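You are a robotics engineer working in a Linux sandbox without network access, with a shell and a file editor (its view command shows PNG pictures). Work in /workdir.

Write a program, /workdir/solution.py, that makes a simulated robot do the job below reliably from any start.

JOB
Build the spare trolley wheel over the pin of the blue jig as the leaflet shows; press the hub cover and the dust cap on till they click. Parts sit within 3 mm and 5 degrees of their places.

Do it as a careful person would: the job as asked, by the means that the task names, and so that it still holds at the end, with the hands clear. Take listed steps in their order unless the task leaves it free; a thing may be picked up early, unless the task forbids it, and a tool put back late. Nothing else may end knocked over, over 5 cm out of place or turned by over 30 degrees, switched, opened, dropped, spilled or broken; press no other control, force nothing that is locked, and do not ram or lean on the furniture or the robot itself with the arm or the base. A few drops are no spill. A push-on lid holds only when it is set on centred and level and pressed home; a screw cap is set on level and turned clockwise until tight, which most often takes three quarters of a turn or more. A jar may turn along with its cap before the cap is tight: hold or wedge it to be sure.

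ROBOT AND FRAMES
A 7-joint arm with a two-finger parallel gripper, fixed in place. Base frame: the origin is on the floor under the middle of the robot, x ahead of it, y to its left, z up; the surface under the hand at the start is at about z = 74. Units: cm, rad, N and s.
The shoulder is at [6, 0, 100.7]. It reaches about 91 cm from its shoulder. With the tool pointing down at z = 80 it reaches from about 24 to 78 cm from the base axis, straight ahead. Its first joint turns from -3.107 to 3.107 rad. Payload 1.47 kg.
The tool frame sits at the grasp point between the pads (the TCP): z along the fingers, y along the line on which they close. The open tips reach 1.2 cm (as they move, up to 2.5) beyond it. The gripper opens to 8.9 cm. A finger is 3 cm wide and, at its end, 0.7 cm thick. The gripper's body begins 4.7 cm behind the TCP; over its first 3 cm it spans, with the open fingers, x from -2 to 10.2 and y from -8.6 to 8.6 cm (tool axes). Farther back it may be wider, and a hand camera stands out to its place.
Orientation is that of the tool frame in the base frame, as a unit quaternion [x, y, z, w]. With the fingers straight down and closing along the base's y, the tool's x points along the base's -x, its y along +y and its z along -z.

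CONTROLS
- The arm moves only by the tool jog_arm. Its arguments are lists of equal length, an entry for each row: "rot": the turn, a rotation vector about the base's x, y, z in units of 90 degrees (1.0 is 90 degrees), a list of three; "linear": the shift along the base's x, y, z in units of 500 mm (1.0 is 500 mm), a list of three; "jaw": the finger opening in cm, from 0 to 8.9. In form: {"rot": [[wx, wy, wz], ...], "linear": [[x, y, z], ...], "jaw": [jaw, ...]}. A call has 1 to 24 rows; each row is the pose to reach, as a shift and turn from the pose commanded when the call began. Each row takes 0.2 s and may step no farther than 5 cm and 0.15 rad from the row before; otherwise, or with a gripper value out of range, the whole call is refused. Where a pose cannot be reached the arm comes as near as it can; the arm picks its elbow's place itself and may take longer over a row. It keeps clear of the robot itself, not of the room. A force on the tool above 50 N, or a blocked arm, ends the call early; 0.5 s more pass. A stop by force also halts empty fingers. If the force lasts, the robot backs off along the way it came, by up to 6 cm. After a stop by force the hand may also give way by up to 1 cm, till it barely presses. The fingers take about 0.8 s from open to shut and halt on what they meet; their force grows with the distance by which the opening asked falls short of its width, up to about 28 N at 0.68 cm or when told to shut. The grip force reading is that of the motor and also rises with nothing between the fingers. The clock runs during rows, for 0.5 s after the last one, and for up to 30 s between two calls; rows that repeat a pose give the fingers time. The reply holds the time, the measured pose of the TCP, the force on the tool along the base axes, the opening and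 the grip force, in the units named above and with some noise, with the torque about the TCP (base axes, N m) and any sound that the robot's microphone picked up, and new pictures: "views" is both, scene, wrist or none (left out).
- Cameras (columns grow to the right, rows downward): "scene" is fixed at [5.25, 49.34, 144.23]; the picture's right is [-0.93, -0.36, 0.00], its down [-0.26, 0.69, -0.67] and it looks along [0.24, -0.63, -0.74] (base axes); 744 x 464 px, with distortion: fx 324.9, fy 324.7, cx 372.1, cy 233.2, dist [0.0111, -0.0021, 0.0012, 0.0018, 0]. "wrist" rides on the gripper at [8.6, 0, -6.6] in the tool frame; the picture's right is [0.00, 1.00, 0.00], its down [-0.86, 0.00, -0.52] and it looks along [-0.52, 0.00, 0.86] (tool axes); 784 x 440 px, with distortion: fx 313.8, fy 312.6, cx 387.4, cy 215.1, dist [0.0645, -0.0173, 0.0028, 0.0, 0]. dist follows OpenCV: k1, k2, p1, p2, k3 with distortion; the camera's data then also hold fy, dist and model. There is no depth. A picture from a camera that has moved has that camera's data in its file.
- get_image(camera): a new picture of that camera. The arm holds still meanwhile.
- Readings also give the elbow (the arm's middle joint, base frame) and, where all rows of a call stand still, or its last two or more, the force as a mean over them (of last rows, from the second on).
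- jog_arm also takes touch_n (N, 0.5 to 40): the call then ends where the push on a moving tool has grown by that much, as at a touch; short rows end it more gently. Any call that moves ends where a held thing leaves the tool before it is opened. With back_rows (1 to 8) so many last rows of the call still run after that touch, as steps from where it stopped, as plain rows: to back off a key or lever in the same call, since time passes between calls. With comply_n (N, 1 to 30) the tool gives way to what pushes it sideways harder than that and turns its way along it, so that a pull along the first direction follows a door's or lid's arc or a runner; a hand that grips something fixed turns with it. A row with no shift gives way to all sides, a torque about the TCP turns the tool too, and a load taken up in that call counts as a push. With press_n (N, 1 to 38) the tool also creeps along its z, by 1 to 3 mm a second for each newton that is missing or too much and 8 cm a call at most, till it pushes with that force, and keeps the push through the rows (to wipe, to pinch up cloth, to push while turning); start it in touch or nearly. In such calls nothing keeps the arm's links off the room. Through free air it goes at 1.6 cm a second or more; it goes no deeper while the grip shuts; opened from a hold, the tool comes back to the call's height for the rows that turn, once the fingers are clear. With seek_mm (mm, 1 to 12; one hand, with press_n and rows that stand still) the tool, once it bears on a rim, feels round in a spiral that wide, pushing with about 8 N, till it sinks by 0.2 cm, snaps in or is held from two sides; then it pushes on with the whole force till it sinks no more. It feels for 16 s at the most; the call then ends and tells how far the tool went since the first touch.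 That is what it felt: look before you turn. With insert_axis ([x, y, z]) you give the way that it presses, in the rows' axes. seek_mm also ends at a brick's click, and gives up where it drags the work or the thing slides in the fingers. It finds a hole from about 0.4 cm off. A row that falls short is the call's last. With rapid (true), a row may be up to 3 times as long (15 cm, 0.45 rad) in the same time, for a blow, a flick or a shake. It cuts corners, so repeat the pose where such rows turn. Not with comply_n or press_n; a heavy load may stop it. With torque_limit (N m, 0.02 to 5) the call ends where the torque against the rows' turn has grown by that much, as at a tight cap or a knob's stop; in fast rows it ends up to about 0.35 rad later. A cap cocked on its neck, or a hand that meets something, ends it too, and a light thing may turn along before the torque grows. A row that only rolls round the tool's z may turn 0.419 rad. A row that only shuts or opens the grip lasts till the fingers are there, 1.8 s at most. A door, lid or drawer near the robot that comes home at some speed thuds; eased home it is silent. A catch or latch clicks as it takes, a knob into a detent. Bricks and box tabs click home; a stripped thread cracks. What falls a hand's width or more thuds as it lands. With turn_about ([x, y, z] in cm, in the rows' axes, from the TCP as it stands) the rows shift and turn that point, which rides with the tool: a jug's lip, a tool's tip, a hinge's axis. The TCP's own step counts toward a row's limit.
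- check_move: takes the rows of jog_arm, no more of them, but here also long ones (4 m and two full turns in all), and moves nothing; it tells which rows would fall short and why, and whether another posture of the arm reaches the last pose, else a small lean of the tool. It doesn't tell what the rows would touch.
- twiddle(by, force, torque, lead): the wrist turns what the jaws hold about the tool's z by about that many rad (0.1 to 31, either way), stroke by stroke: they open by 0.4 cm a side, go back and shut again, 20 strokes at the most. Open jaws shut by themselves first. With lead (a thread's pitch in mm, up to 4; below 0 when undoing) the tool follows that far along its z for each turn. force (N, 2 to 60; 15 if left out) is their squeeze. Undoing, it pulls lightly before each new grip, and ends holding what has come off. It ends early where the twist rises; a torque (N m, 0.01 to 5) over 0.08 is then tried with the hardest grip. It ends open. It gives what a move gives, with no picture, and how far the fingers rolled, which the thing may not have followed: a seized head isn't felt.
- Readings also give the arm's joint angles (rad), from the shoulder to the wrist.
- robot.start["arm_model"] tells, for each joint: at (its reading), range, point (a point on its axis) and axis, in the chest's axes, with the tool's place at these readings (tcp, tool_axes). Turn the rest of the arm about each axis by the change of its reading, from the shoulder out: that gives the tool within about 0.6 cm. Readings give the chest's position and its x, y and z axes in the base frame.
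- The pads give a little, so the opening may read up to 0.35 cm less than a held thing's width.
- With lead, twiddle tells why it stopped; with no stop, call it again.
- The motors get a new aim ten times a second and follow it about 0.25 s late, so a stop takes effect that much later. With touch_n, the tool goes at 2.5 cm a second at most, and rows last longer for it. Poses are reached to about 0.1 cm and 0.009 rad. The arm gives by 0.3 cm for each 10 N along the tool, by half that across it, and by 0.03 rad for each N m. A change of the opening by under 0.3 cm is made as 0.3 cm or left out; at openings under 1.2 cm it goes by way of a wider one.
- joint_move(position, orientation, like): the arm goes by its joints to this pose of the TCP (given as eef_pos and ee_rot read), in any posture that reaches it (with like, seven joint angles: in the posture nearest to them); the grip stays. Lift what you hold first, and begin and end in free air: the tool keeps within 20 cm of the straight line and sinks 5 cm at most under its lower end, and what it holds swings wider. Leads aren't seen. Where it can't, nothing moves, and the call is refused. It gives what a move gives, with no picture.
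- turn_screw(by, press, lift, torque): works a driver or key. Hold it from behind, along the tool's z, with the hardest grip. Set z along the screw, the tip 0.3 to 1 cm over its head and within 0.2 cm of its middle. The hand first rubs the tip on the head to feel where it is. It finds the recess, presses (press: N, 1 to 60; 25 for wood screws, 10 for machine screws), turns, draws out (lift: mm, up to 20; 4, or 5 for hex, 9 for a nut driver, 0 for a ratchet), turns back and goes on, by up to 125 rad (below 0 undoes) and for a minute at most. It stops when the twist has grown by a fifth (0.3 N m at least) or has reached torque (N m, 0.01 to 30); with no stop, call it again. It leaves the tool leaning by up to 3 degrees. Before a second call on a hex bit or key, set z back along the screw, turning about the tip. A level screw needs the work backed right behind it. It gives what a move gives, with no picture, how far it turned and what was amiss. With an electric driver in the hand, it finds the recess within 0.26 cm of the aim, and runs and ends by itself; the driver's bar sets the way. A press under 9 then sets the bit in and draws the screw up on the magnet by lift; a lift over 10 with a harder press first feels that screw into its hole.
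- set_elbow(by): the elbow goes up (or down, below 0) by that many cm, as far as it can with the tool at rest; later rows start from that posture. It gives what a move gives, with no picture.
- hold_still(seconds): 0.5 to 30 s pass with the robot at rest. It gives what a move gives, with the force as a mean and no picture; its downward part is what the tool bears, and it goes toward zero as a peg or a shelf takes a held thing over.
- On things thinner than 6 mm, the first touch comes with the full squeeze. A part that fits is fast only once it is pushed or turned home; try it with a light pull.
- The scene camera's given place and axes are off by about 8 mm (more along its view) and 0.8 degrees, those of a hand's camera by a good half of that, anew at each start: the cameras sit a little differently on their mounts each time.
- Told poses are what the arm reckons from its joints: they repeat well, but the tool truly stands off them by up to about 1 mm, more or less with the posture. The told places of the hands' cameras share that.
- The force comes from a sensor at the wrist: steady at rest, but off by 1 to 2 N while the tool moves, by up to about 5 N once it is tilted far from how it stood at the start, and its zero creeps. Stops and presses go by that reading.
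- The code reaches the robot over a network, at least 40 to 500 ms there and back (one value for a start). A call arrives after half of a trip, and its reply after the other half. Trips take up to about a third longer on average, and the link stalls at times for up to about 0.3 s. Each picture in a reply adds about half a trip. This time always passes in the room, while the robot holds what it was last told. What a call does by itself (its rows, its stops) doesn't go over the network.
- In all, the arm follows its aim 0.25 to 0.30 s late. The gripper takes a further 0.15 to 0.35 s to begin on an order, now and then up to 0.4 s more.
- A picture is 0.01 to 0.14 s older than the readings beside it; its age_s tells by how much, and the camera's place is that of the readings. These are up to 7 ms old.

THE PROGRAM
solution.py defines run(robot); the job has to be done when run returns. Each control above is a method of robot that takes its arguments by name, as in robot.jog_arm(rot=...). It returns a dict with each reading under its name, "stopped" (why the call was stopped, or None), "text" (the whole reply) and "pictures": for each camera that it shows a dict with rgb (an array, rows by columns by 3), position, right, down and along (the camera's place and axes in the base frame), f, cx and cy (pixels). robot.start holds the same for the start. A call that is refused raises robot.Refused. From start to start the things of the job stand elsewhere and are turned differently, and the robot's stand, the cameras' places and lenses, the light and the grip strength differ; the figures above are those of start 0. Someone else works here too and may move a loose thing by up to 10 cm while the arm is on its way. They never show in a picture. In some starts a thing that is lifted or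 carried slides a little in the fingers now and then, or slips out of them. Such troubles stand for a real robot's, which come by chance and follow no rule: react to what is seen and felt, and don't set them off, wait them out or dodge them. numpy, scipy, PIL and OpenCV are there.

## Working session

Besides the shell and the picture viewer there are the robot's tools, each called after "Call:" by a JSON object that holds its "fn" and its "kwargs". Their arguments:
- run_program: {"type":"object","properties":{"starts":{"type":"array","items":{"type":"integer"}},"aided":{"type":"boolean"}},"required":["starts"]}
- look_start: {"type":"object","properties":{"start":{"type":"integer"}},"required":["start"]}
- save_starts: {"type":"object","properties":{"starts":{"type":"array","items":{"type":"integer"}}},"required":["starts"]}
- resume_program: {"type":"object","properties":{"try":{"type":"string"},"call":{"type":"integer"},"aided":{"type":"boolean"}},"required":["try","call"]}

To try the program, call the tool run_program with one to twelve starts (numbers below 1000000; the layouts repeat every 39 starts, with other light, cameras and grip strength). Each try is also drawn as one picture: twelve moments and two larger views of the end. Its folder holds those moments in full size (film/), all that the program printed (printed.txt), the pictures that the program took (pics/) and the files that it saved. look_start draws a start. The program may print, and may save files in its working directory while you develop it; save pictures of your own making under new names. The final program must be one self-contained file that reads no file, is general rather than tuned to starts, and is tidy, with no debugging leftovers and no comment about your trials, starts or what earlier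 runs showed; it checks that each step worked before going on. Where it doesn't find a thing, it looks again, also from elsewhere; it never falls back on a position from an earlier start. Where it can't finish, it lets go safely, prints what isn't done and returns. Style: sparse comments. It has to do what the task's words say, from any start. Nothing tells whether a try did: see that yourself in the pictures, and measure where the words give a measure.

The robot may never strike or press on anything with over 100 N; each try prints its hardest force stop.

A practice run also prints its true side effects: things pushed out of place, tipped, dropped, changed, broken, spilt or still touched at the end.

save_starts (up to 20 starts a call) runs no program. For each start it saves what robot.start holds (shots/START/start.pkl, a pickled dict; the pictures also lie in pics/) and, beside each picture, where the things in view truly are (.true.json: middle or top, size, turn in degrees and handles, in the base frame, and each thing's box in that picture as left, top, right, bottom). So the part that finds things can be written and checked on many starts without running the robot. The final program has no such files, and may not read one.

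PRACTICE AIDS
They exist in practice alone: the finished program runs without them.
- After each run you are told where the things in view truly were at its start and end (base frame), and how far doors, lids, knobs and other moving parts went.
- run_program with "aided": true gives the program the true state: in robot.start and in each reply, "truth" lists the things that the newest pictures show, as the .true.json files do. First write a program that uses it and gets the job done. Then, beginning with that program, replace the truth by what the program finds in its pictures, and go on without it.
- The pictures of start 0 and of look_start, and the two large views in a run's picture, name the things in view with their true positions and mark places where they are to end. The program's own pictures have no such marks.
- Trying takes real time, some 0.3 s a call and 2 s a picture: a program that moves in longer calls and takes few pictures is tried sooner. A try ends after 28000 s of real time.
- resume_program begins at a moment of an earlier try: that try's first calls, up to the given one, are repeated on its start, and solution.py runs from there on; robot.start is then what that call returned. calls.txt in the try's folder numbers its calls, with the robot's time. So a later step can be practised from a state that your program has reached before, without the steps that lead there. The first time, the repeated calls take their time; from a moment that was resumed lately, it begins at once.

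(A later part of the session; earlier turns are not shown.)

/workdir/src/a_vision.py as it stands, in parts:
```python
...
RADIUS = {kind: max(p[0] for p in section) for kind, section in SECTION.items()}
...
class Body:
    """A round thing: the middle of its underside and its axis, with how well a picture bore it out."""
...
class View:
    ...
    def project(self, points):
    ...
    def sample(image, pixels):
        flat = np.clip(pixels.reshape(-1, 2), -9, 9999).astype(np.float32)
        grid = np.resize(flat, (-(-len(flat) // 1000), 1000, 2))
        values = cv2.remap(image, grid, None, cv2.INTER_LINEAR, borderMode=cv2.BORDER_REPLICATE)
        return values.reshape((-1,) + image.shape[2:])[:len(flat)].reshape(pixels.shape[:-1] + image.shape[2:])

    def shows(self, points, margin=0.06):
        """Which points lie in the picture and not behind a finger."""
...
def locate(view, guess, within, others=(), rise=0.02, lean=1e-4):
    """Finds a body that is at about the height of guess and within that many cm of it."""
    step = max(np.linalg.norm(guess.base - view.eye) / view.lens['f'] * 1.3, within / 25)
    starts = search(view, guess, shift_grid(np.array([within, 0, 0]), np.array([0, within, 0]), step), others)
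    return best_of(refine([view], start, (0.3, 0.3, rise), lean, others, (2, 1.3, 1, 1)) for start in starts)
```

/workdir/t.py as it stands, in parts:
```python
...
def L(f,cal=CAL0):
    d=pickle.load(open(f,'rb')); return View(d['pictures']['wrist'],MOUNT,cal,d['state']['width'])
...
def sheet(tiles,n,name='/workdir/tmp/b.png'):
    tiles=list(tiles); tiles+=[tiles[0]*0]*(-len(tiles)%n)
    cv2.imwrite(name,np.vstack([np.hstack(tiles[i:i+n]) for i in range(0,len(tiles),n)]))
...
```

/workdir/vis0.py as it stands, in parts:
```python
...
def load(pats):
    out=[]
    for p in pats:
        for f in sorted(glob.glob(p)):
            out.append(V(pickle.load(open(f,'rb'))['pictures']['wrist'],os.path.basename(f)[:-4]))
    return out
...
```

```bash
cd /workdir && ls && cat src/a_vision.py && cat t.py && cat devlib.py && cat solution.py
```

```text
__pycache__
ba0.py
cal0.npy
devlib.py
e1.py
ev.py
kin.py
pfit.py
pics
prof.py
runs
shots
solution.py
src
start0
t.py
tmp
vis0.py
"""Builds the spare trolley wheel over the pin of the blue jig. Units: cm, rad, N."""
import cv2
import numpy as np
from scipy.spatial.transform import Rotation

UP = np.array([0.0, 0.0, 1.0])

# Half sections (radius, height) of the round things; a trailing 0 marks a corner that shows no clear edge.
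SECTION = {
    'jig': [(0, 0, 0), (3.59, 0), (3.59, 1.12), (3.5, 1.2, 0), (0.4, 1.2), (0.4, 6.25, 0), (0.175, 7.0), (0, 7.0, 0)],
    'sleeve': [(0.43, 0, 0), (0.6, 0), (0.6, 5.03), (0.56, 5.08, 0), (0.43, 5.06)],
    'bearing': [(0.63, 0.08, 0), (1.6, 0.05), (1.6, 0.92, 0), (1.53, 1), (1.3, 0.99), (0.9, 0.99), (0.71, 1), (0.63, 0.9, 0)],
    'spacer': [(0.64, 0, 0), (0.9, 0.02), (0.9, 2.52), (0.85, 2.57, 0), (0.64, 2.53)],
    'dish': [(1.64, 0, 0), (2.2, 0, 0), (2.2, 0.42, 0), (4.95, 0.42), (4.95, 0.7), (4.5, 0.7), (4.5, 1.82), (4.31, 2),
             (4.09, 2), (4.09, 0.71), (2, 0.7), (2, 2.86), (1.85, 3.01), (0.97, 3.01), (0.97, 1.1), (1.64, 1, 0)],
    'tyre': [(4.68, 0, 0), (5.6, 0, 0), (6.06, 0.31), (6.26, 1.23), (6.05, 2.15), (5.6, 2.46), (4.7, 2.46),
             (4.555, 2.3), (4.555, 0.12)],
    'cover': [(4.1, 0, 0), (4.45, 0, 0), (4.45, 1.2, 0), (4.93, 1.2), (4.94, 1.47), (4.85, 1.58, 0), (2.2, 1.58),
              (2.2, 2.51), (2.09, 2.6), (1.76, 2.6), (1.64, 2.49), (1.64, 1.58), (0.97, 1.57), (0.97, 1.2), (4.1, 1.2, 0)],
    'cap': [(2.25, 0, 0), (2.53, 0.03), (2.535, 1.19), (2.43, 1.31, 0), (0.66, 1.32), (0.66, 1.1), (2.25, 1.1, 0)],
}
CELL = 0.02


def unit(v):
    return v / (np.linalg.norm(v, axis=-1, keepdims=True) + 1e-12)


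def turn(vector):
    return Rotation.from_rotvec(vector).as_matrix()


def cross_axes(axis):
    a = unit(np.cross([0, 1, 0] if abs(axis[1]) < 0.8 else [1, 0, 0], axis))
    return a, np.cross(axis, a)


def angle_between(a, b):
    return float(np.arccos(np.clip(np.dot(a, b), -1, 1)))


def tip_reach(opening):
    """How far the finger tips stand beyond the TCP; they move on an arc."""
    return np.sqrt(5.5 ** 2 - (opening / 2 - 0.9) ** 2) - 3.0


def solid_mask(section):
    mask = np.zeros((450, 350), np.uint8)
    corners = np.array([(p[0], p[1] + 0.5) for p in section]) / CELL
    cv2.fillPoly(mask, [np.round(corners * 16).astype(np.int32)], 1, shift=4)
    return cv2.erode(mask, np.ones((3, 3))) > 0


SOLID = {kind: solid_mask(section) for kind, section in SECTION.items()}
RADIUS = {kind: max(p[0] for p in section) for kind, section in SECTION.items()}
HEIGHT = {kind: max(p[1] for p in section) for kind, section in SECTION.items()}


class Body:
    """A round thing: the middle of its underside and its axis, with how well a picture bore it out."""

    def __init__(self, kind, base, axis=UP, match=0.0):
        self.kind, self.base, self.axis, self.match = kind, np.array(base, float), unit(np.array(axis, float)), match

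    @property
    def middle(self):
        return self.base + self.axis * HEIGHT[self.kind] / 2

    @property
    def tilt(self):
        return angle_between(self.axis, UP)

    def moved(self, rotation, shift):
        return Body(self.kind, rotation @ self.base + shift, rotation @ self.axis, self.match)

    def hides(self, points, eye):
        way = unit(eye - points)
        reach = np.hypot(RADIUS[self.kind], HEIGHT[self.kind] / 2)
        nearest = ((self.middle - points) * way).sum(1)
        close = np.linalg.norm(points + way * nearest[:, None] - self.middle, axis=1) < reach
        steps = np.maximum(nearest[close] - reach, 0.04)[:, None] + np.arange(0, 2 * reach, 0.07)
        q = (points[close] - self.base)[:, None] + way[close, None] * steps[..., None]
        z = q @ self.axis
        r = np.sqrt(np.maximum((q * q).sum(-1) - z * z, 0))
        rows = np.clip(np.round((z + 0.5) / CELL), 0, 449).astype(int)
        columns = np.minimum(np.round(r / CELL), 349).astype(int)
        hidden = np.zeros(len(points), bool)
        hidden[close] = SOLID[self.kind][rows, columns].any(1)
        return hidden

    def outline(self, eye):
        """Points and tangents of the rims and of the side outlines as seen from eye."""
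        a, b = cross_axes(self.axis)
        section = SECTION[self.kind]
        points, tangents = [], []
        for corner in section:
            if len(corner) == 2:
                t = np.linspace(0, 2 * np.pi, int(16 + 14 * corner[0]), endpoint=False)[:, None]
                points.append(self.base + self.axis * corner[1] + corner[0] * (np.cos(t) * a + np.sin(t) * b))
                tangents.append(np.cos(t) * b - np.sin(t) * a)
        sideways = eye - self.base - self.axis * ((eye - self.base) @ self.axis)
        for low, high in zip(section, section[1:]):
            if high[1] - low[1] > 0.8 and abs(high[0] - low[0]) < 0.02 and np.linalg.norm(sideways) > 1.5 * low[0] + 1:
                c = low[0] / np.linalg.norm(sideways)
                z = np.arange(low[1] + 0.2, high[1] - 0.1, 0.2)[:, None]
                for side in (-1, 1):
                    out = c * unit(sideways) + side * np.sqrt(1 - c * c) * np.cross(self.axis, unit(sideways))
                    points.append(self.base + self.axis * z + low[0] * out)
                    tangents.append(np.tile(self.axis, (len(z), 1)))
        return np.vstack(points), np.vstack(tangents)


class View:
    """A picture of the hand camera, with the camera's corrected pose and the tool's pose."""

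    def __init__(self, picture, mount, correction, opening):
        self.lens = {key: picture[key] for key in ('f', 'fy', 'cx', 'cy', 'dist')}
        u, _, vt = np.linalg.svd(np.array([picture['right'], picture['down'], picture['along']]).T)
        self.told_axes, self.told_eye = u @ vt, np.array(picture['position'], float)
        self.tool_axes = self.told_axes @ mount[0].T
        self.tool = self.told_eye - self.tool_axes @ mount[1]
        self.opening = opening
        self.rgb = cv2.GaussianBlur(picture['rgb'].astype(np.float32), (0, 0), 0.6)
        self.tone = np.sqrt(self.rgb + 4) * 16
        self.correct(correction)

    def correct(self, correction):
        self.eye = self.told_eye + self.told_axes @ correction[:3]
        self.axes = self.told_axes @ turn(correction[3:6])

    def project(self, points):
        q = (points - self.eye) @ self.axes
        depth = np.maximum(q[..., 2], 1e-3)
        x, y = q[..., 0] / depth, q[..., 1] / depth
        r2 = np.minimum(x * x + y * y, 3)
        k1, k2, p1, p2, k3 = self.lens['dist']
        gain = 1 + r2 * (k1 + r2 * (k2 + r2 * k3))
        u = x * gain + 2 * p1 * x * y + p2 * (r2 + 2 * x * x)
        v = y * gain + 2 * p2 * x * y + p1 * (r2 + 2 * y * y)
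        return np.stack([self.lens['f'] * u + self.lens['cx'], self.lens['fy'] * v + self.lens['cy']], -1)

    @staticmethod
    def sample(image, pixels):
        flat = np.clip(pixels.reshape(-1, 2), -9, 9999).astype(np.float32)
        grid = np.resize(flat, (-(-len(flat) // 1000), 1000, 2))
        values = cv2.remap(image, grid, None, cv2.INTER_LINEAR, borderMode=cv2.BORDER_REPLICATE)
        return values.reshape((-1,) + image.shape[2:])[:len(flat)].reshape(pixels.shape[:-1] + image.shape[2:])

    def shows(self, points, margin=0.06):
        """Which points lie in the picture and not behind a finger."""
        pixels = self.project(points)
        seen = (pixels > 4).all(-1) & (pixels < np.array(self.rgb.shape[1::-1]) - 5).all(-1)
        eye = (self.eye - self.tool) @ self.tool_axes
        ray = (points - self.eye) @ self.tool_axes + 1e-9
        half, tip = self.opening / 2, tip_reach(self.opening)
        for side in (-1, 1):
            for depth, thick, start in ((1.55, 0.7, 0), (1.55, 1.25, 1.9), (1.7, 2.9, 4.3), (1.7, 4.5, 5.6)):
                low = np.array([-depth, min(side * half, side * (half + thick)), -9]) - margin
                high = np.array([depth, max(side * half, side * (half + thick)), tip - start]) + margin
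                a, b = (low - eye) / ray, (high - eye) / ray
                enter, leave = np.minimum(a, b).max(-1), np.maximum(a, b).min(-1)
                seen &= ~((enter < leave) & (enter < 1) & (leave > 0))
        return seen

    def outline(self, body, others=()):
        points, tangents = body.outline(self.eye)
        keep = self.shows(points)
        for solid in (body, *others):
            keep[keep] = ~solid.hides(points[keep], self.eye)
        points, tangents = points[keep], tangents[keep]
        along = unit(self.project(points + 0.01 * tangents) - self.project(points))
        return points, np.stack([along[:, 1], -along[:, 0]], -1)

    def edges(self, pixels, normals, span):
        """Offset along each normal to the likeliest edge within span pixels, and its contrast."""
        steps = np.arange(-np.ceil(span) - 1, np.ceil(span) + 1.01, 0.25)
        line = pixels[:, None] + normals[:, None] * steps[:, None]
        along = np.stack([-normals[:, 1], normals[:, 0]], -1)[:, None]
        tone = sum(self.sample(self.tone, line + k * along) for k in (-1.2, 0, 1.2)) / 3
        slope, steps = np.linalg.norm(tone[:, 4:] - tone[:, :-4], axis=-1), steps[3:-3]
        inner = slope[:, 1:-1]
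        peaks = inner * (inner > slope[:, :-2]) * (inner >= slope[:, 2:])
        k = (peaks * np.exp(-0.5 * (steps / span) ** 2)).argmax(1)
        n = np.arange(len(k))
        before, top, after = slope[n, k], slope[n, k + 1], slope[n, k + 2]
        return steps[k] + 0.25 * np.clip(0.5 * (before - after) / (before - 2 * top + after - 1e-9), -0.5, 0.5), peaks[n, k]

    def slopes(self, blur):
        tone = cv2.GaussianBlur(self.tone, (0, 0), blur)
        return np.dstack([cv2.Sobel(tone, -1, 1, 0), cv2.Sobel(tone, -1, 0, 1)]) * blur / 8


def edge_weight(contrast):
    return np.clip((contrast - 2) / 10, 0, 1)


def refine(views, guess, spread, lean=1e-4, others=(), spans=(3, 2, 1.3, 1, 1)):
    """Fits a body's outline to the edges. spread (matrix or per axis) and lean say how far it may be from guess."""
    spread = np.diag(spread) if np.ndim(spread) == 1 else spread
    spin = lean * np.array(cross_axes(guess.axis))
    body, state = guess, np.zeros(5)
    for span in spans:
        rows, misses, weights = [], [], []
        for view in views:
            points, normals = view.outline(body, others)
            if len(points) < 8:
                continue
            pixels = view.project(points)
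            offset, contrast = view.edges(pixels, normals, span)
            moves = list(spread) + [np.cross(w, points - body.middle) for w in spin]
            rows.append(np.stack([((view.project(points + 1e-3 * m) - pixels) * normals).sum(1) * 1e3 for m in moves], 1))
            misses.append(offset)
            weights.append(edge_weight(contrast))
        if not rows:
            return Body(guess.kind, guess.base, guess.axis)
        rows, misses, weights = np.vstack(rows), np.concatenate(misses), np.concatenate(weights)
        step = np.zeros(5)
        for scale in (0.6, 0.4, 0.3, 0.3):
            w = 2 * weights / (1 + ((misses - rows @ step) / (scale * span)) ** 2) ** 2
            step = np.linalg.solve(rows.T @ (rows * w[:, None]) + np.eye(5), rows.T @ (w * misses) - state)
        state = state + step
        axis = turn(state[3:] @ spin) @ guess.axis
        match = float(np.mean(weights * np.exp(-0.5 * ((misses - rows @ step) / 0.45) ** 2)))
        body = Body(guess.kind, guess.middle + state[:3] @ spread - axis * HEIGHT[guess.kind] / 2, axis, match)
    return body


def search(view, guess, shifts, others=(), count=3):
    """The few shifts of guess that lay its outline best on the picture's edges."""
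    points, normals = view.outline(guess, others)
    if len(points) < 8:
        return [guess]
    thin = slice(None, None, max(1, len(points) // 110))
    points, normals = points[thin], normals[thin]
    pixels = view.project(points[None] + shifts[:, None])
    slopes = view.slopes(1.0)
    du, dv = view.sample(slopes[..., :3].copy(), pixels), view.sample(slopes[..., 3:].copy(), pixels)
    across = np.linalg.norm(du * normals[:, :1] + dv * normals[:, 1:], axis=-1)
    along = np.linalg.norm(dv * normals[:, :1] - du * normals[:, 1:], axis=-1)
    score = np.sqrt(np.clip(across - along, 0, 15)).mean(1)
    found = []
    for _ in range(count):
        best = shifts[score.argmax()]
        found.append(Body(guess.kind, guess.base + best, guess.axis))
        score[np.linalg.norm(shifts - best, axis=1) < 0.25] = -1
    return found


def shift_grid(first, second, step):
    counts = [2 * int(np.linalg.norm(v) / step) + 1 for v in (first, second)]
    i, j = np.meshgrid(*[np.linspace(-1, 1, n) * (n > 1) for n in counts])
    return i.reshape(-1, 1) * first + j.reshape(-1, 1) * second


def best_of(bodies):
    return max(bodies, key=lambda body: body.match)


def locate(view, guess, within, others=(), rise=0.02, lean=1e-4):
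    """Finds a body that is at about the height of guess and within that many cm of it."""
    step = max(np.linalg.norm(guess.base - view.eye) / view.lens['f'] * 1.3, within / 25)
    starts = search(view, guess, shift_grid(np.array([within, 0, 0]), np.array([0, within, 0]), step), others)
    return best_of(refine([view], start, (0.3, 0.3, rise), lean, others, (2, 1.3, 1, 1)) for start in starts)
import sys,pickle,glob,os,json,time
exec(open('/workdir/src/a_vision.py').read())
np.set_printoptions(precision=3,suppress=True,linewidth=200)
a=np.radians(31.15)
MOUNT=(np.array([[0,1,0],[-np.cos(a),0,-np.sin(a)],[-np.sin(a),0,np.cos(a)]]).T,np.array([8.62,.04,-6.635]))
CAL0=np.load('/workdir/cal0.npy')
def L(f,cal=CAL0):
    d=pickle.load(open(f,'rb')); return View(d['pictures']['wrist'],MOUNT,cal,d['state']['width'])
def draw(v,bodies,size=480,others=(),fingers=False,pad=.6):
    P=[v.project(v.outline(b,[o for o in list(bodies)+list(others) if o is not b])[0]) for b in bodies]; uv=np.vstack(P)
    m=(uv.min(0)+uv.max(0))/2; k=size/2/(np.ptp(uv,axis=0).max()*pad); A=np.array([[k,0,size/2-k*m[0]],[0,k,size/2-k*m[1]]])
    im=cv2.warpAffine((255*(v.rgb[:,:,::-1]/255.)**.6).astype(np.uint8),A,(size,size),flags=cv2.INTER_CUBIC)
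    for p,c in zip(P,[(0,255,0),(0,0,255),(255,255,0),(255,0,255)]*3):
        for q in p@A[:,:2].T+A[:,2]: cv2.circle(im,(int(q[0]*4),int(q[1]*4)),4,c,-1,cv2.LINE_AA,2)
    return im
def sheet(tiles,n,name='/workdir/tmp/b.png'):
    tiles=list(tiles); tiles+=[tiles[0]*0]*(-len(tiles)%n)
    cv2.imwrite(name,np.vstack([np.hstack(tiles[i:i+n]) for i in range(0,len(tiles),n)]))
def show(b): return f'{b.kind} {b.base} ax {np.degrees(b.axis[:2])} m {b.match:.2f}'
import numpy as np, pickle, os
from scipy.spatial.transform import Rotation as R
DOWN = R.from_quat([1, 0, 0, 0])   # camera on the far side
def orient(yaw, lean): return R.from_euler('z', yaw) * R.from_euler('y', -lean) * DOWN
class A:
    def __init__(s, robot):
        s.r = robot; s.last = robot.start; s.sync(); s.jaw = s.last['width']
    def sync(s):
        s.p = np.array(s.last['eef_pos'], float); s.q = R.from_quat(s.last['ee_rot'])
    def say(s, tag=''):
        print(tag, ' | '.join(l for l in s.last['text'].split('\n') if not l.startswith(('chest','elbow','joints allow'))))
    def go(s, p, q=None, jaw=None, step=4, **kw):
        p = np.array(p, float); q = s.q if q is None else q
        if jaw is not None: s.jaw = jaw
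        while True:
            d = p - s.p; w = (q * s.q.inv()).as_rotvec()
            n = max(1, int(np.ceil(max(np.linalg.norm(d) / step, np.linalg.norm(w) / .13))))
            m = min(n, 22)
            f = np.arange(1, m + 1) / n
            s.last = s.r.jog_arm(rot=(f[:, None] * w / (np.pi / 2)).tolist(), linear=(f[:, None] * d / 50).tolist(), jaw=[s.jaw] * m, **kw)
            s.p = s.p + d * f[-1]; s.q = R.from_rotvec(w * f[-1]) * s.q
            if s.last['stopped'] or 'out of reach' in s.last['text']: s.sync(); break
            if m == n: break
        s.say()
    def home(s, p, q):
        az = np.arctan2(p[1], p[0] - 6)
        s.last = s.r.joint_move(position=list(p), orientation=q.as_quat().tolist(), like=[az, 0, 0, 1.8, 0, 1.3, 0]); s.say('home')
        s.p = np.array(p, float); s.q = q
    def look(s, name):
        r = s.r.get_image(camera='wrist'); r = dict(r); r['state'] = {k: v for k, v in s.last.items() if k != 'pictures'}
        pickle.dump(r, open(name + '.pkl', 'wb')); return r
    def cam_to(s, target, dist, yaw, lean, aim=(-0.52, 0, 0.86)):
        q = orient(yaw, lean)
        c = np.array(target) - q.apply(aim) * dist
        s.go(c - q.apply([8.6, 0, -6.6]), q)
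def tip(w): return 1.2+np.sqrt(5.5**2-(3.5465-(8.9-w)/2)**2)-4.204
def brief(s, tag=''):
    L=s.last; skip=('chest','elbow','joints allow','joint angles','ee_rot','time')
    print(tag, ' | '.join(l for l in L['text'].split('\n') if not l.startswith(skip)))
A.say=brief
def jaw(s,w,n=1):
    s.jaw=w; s.last=s.r.jog_arm(rot=[[0,0,0]]*n,linear=[[0,0,0]]*n,jaw=[w]*n); s.say('jaw')
A.grip=jaw
def truth(r,names): print('   TRUTH',[(t['name'],t['centre'],t['tilt'],t['foot_top_z']) for t in r['truth'] if t['name'] in names])
def brief(s, tag=''):
    L=s.last; x=[l for l in L['text'].split('\n') if not l.startswith(('chest','elbow','joints allow','joint angles','ee_rot','time','eef','wrist','width','grip','mean'))]
    print(tag,L['eef_pos'],'F',L['wrist_force'],'T',L['wrist_torque'],'w',L['width'],*x)
A.say=brief
import sys; sys.path.insert(0,'/workdir')
from devlib import *
def run(robot):
    a = A(robot); a.say=lambda *x:0
    for k,az in enumerate((-.75,-.25,.25,.7)):
        p=[6+57*np.cos(az),57*np.sin(az),105]
        if k==0: a.home(p,orient(az,.5))
        else: a.go(p,orient(az,.5))
        a.look(f's{k}')
    print(a.last['joint angles'])
```

View /workdir/start0/pics/000_wrist.png

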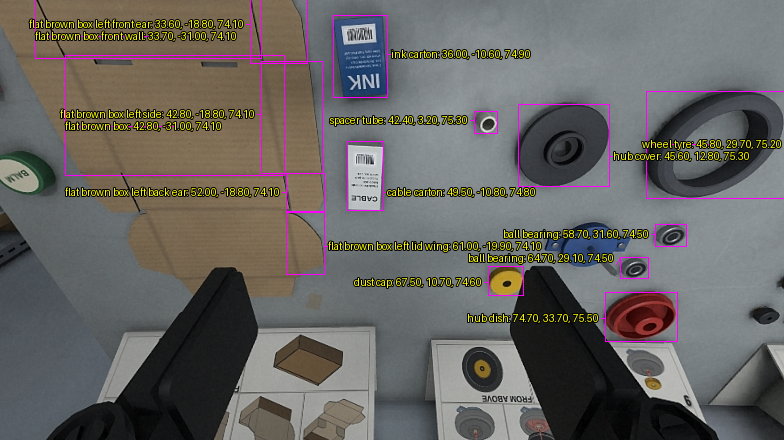

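View /workdir/start0/pics/000_scene.png

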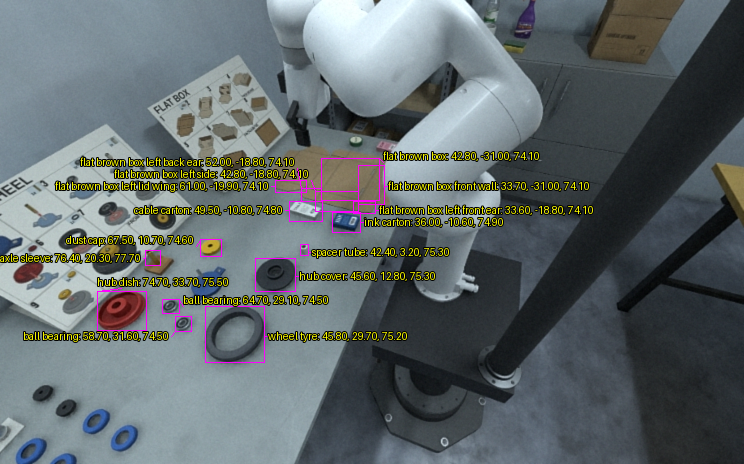

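```bash
cd /workdir && ls runs && cat > e2.py <<'E'
exec(open('/workdir/t.py').read())
tiles=[]
for s in (39,41,58,59):
    for k in range(4):
        d=pickle.load(open(f'runs/010_start{s}/s{k}.pkl','rb'))
        tiles.append(cv2.resize(d['pictures']['wrist']['rgb'][:,:,::-1],(490,275),interpolation=cv2.INTER_AREA))
sheet([tiles[i*4+j] for i in range(4) for j in (3,2,1,0)],4)
print(d['truth'][0]); print(d['pictures']['wrist'].keys())
E
python e2.py
```

```text
003_start0
004_start0
005_start0
006_start0
007_start0
008_start0
009_start0
010_start39
010_start41
010_start45
010_start46
010_start50
010_start58
010_start59
010_start62
010_start65
010_start67
010_start74
010_start76
{'name': 'axle sleeve', 'centre': [62.6, -51.7, 77.7], 'size': [1.2, 1.2, 5.1], 'yaw': -171.0, 'tilt': 0, 'foot_top_z': [75.2, 80.3]}
dict_keys(['position', 'right', 'down', 'along', 'f', 'cx', 'cy', 'fy', 'dist', 'model', 'age_s', 'rgb'])
```

View /workdir/tmp/b.png

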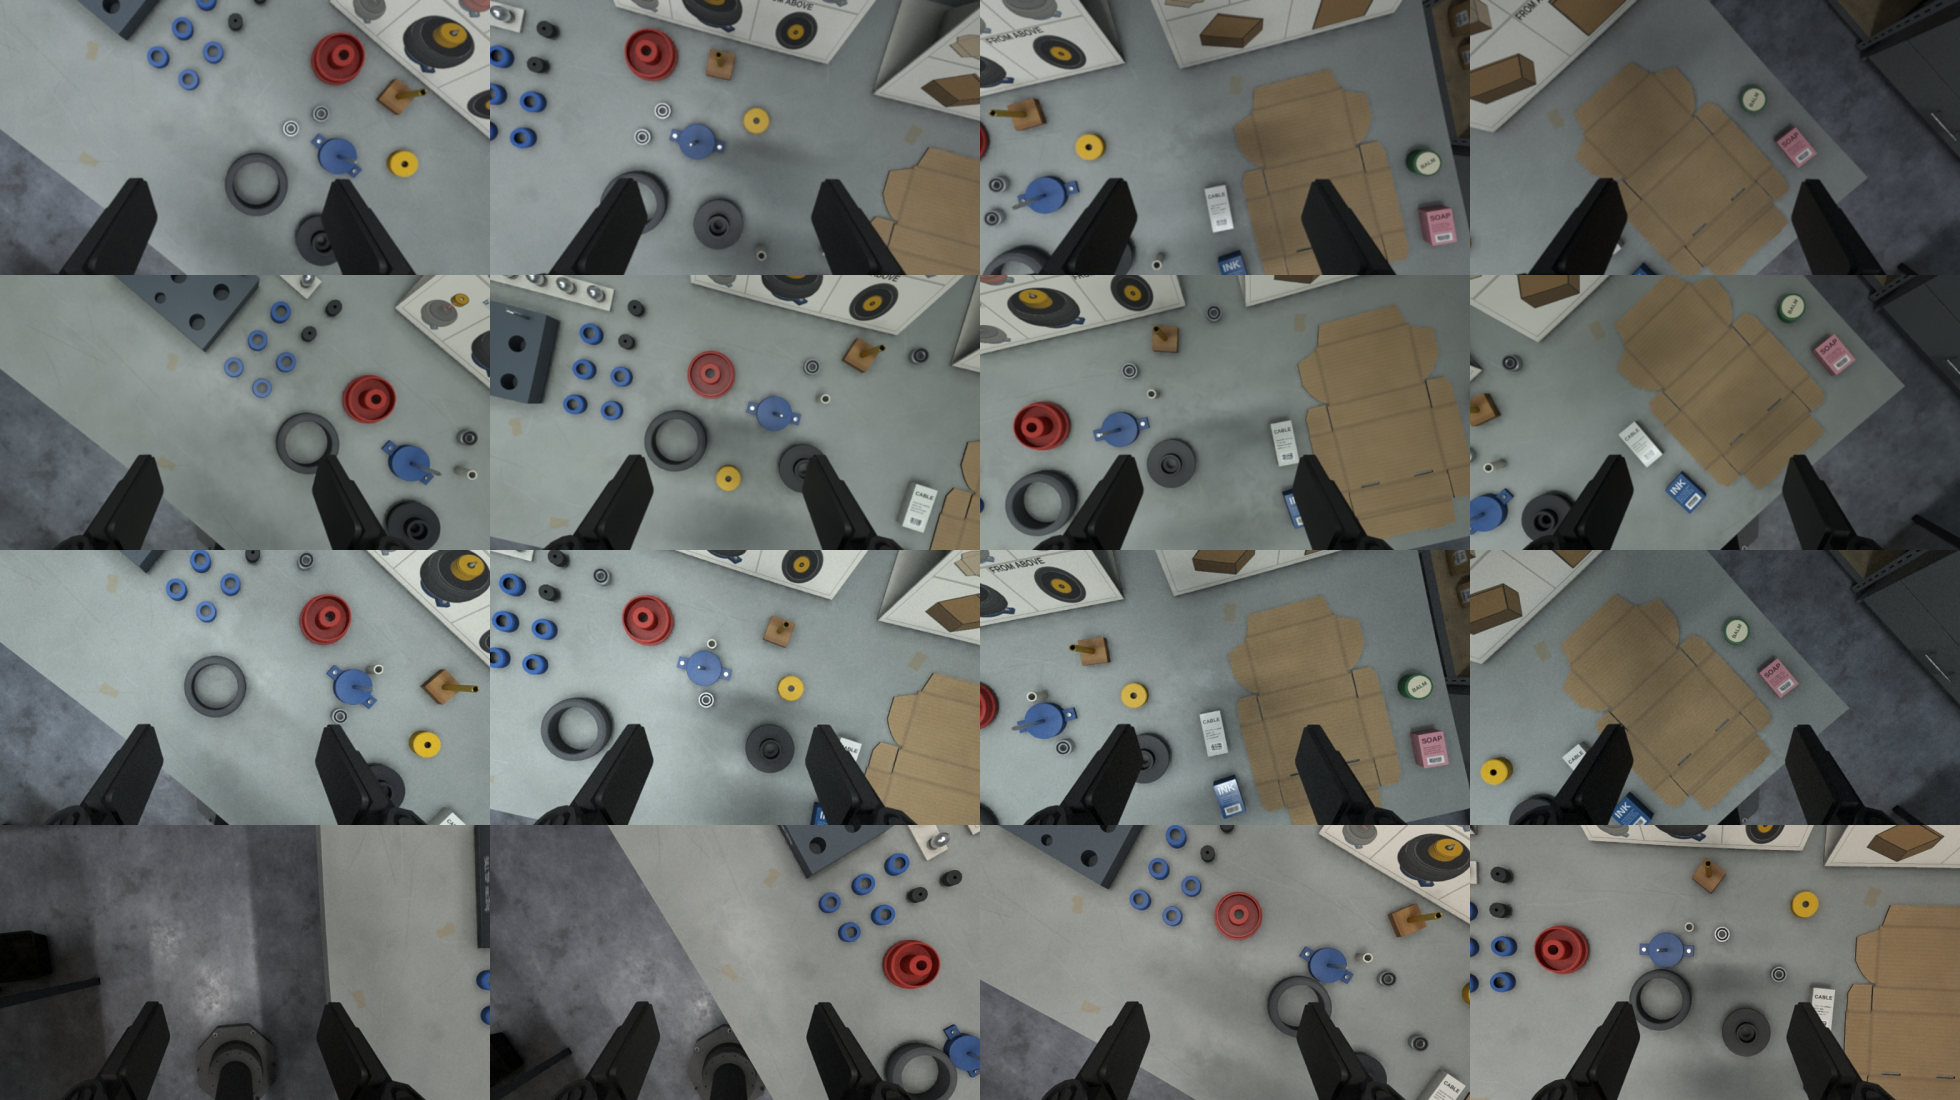

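```bash
cd /workdir && cat > e3.py <<'E'
exec(open('/workdir/t.py').read())
NAME={'axle sleeve':'sleeve','ball bearing':'bearing','spacer tube':'spacer','hub dish':'dish','wheel tyre':'tyre','hub cover':'cover','dust cap':'cap'}
FACE={'bearing':[(1.1,1.0),(1.45,1),(.78,1)],'spacer':[(.77,2.57)],'dish':[(1.4,3),(4.3,2)],'tyre':[(5.2,2.46)],'cover':[(4.2,1.58)],'cap':[(1.6,1.32)],'sleeve':[(0,3),(1.9,0)]}
st={}
t=np.linspace(0,2*np.pi,24,endpoint=False)
for f in sorted(glob.glob('runs/010_start*/s?.pkl')):
    d=pickle.load(open(f,'rb')); v=L(f,np.zeros(6))
    for tr in d['truth']:
        if tr['name'] not in NAME: continue
        k=NAME[tr['name']]; g=Body(k,[*tr['centre'][:2],tr['foot_top_z'][0]])
        if not v.shows(g.middle+RADIUS[k]*np.array([[1,0,0],[-1,0,0],[0,1,0],[0,-1,0]])).all(): continue
        b=locate(v,g,1.5,rise=.5)
        ring=lambda r,h:v.sample(v.rgb,v.project(b.base+np.c_[r*np.cos(t),r*np.sin(t),h+0*t]))
        tab=np.median(ring(max(RADIUS[k],2.6 if k=='sleeve' else 0)+2,0),0)
        row=[b.match,*(b.base-g.base)]
        for r,h in FACE[k]:
            c=np.log((np.median(ring(r,h),0)+5)/(tab+5)); row+=[c[0]-c[1],c[2]-c[1],c[1]]
        st.setdefault(k,[]).append(row)
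for k,r in st.items():
    print(k,len(r)); print(np.percentile(r,[0,10,50,90,100],axis=0).round(2))
E
python e3.py
```

```text
sleeve 32
[[ 0.35 -0.67 -1.2  -0.3   0.13 -1.07 -1.14  0.2  -0.4  -0.39]
 [ 0.36 -0.46 -0.74 -0.16  0.19 -0.87 -0.67  0.25 -0.38 -0.36]
 [ 0.46  0.07  0.09 -0.06  0.23 -0.8  -0.54  0.29 -0.31 -0.29]
 [ 0.55  0.79  0.7   0.04  0.28 -0.65 -0.45  0.33 -0.26 -0.23]
 [ 0.8   1.38  1.27  0.17  0.36 -0.57 -0.22  0.35 -0.2  -0.17]]
bearing 60
[[ 0.37 -0.84 -1.45 -0.45 -0.03 -0.02 -1.19 -0.01 -0.03 -0.41  0.   -0.03 -0.61]
 [ 0.39 -0.58 -0.57 -0.2  -0.01  0.02 -1.06  0.    0.01 -0.29  0.01  0.01 -0.45]
 [ 0.48  0.04  0.04 -0.02  0.    0.03 -0.82  0.01  0.02 -0.09  0.01  0.02 -0.2 ]
 [ 0.58  0.54  0.78  0.1   0.02  0.04 -0.38  0.02  0.03  0.2   0.02  0.03  0.19]
 [ 0.71  1.08  1.25  0.22  0.02  0.06  0.1   0.04  0.03  0.34  0.04  0.04  0.32]]
spacer 35
[[ 0.33 -0.54 -1.12 -0.23  0.03 -0.05  0.09]
 [ 0.46 -0.48 -0.51 -0.17  0.03 -0.04  0.13]
 [ 0.55 -0.11 -0.02 -0.03  0.03 -0.03  0.22]
 [ 0.68  0.49  0.68  0.1   0.04 -0.02  0.27]
 [ 0.76  0.93  1.52  0.28  0.04 -0.01  0.72]]
cap 31
[[ 0.37 -0.78 -0.88 -1.2   0.22 -1.31  0.03]
 [ 0.48 -0.41 -0.64 -0.74  0.23 -1.27  0.12]
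 [ 0.65  0.27 -0.03 -0.35  0.25 -0.97  0.15]
 [ 0.8   0.63  0.43  0.18  0.26 -0.78  0.17]
 [ 0.83  1.02  1.34  0.46  0.26 -0.75  0.18]]
dish 25
[[ 0.32 -0.49 -0.33 -1.49  0.67 -0.09 -0.89  0.71 -0.07 -0.83]
 [ 0.42 -0.43 -0.24 -1.28  0.75 -0.07 -0.85  0.73 -0.06 -0.8 ]
 [ 0.49  0.09  0.05 -0.47  0.92 -0.06 -0.75  0.8  -0.04 -0.76]
 [ 0.63  0.61  0.37  0.47  1.03 -0.03 -0.55  0.86 -0.03 -0.69]
 [ 0.7   0.76  0.62  0.57  1.07 -0.02 -0.49  0.87 -0.01 -0.66]]
cover 10
[[ 0.41 -0.31 -0.58 -1.2  -0.   -0.04 -0.75]
 [ 0.42 -0.3  -0.52 -0.8   0.    0.01 -0.75]
 [ 0.49  0.23  0.12 -0.08  0.01  0.03 -0.63]
 [ 0.61  0.65  0.35  0.31  0.02  0.05 -0.55]
 [ 0.61  0.68  0.57  1.06  0.02  0.06 -0.47]]
tyre 16
[[ 0.49 -0.4  -0.48 -1.38 -0.01 -0.04 -0.63]
 [ 0.51 -0.24 -0.4  -1.01 -0.01  0.04 -0.59]
 [ 0.54  0.06  0.1  -0.37  0.    0.05 -0.54]
 [ 0.6   0.57  0.28  0.85  0.01  0.05 -0.46]
 [ 0.61  0.61  0.6   1.05  0.01  0.06 -0.37]]
```

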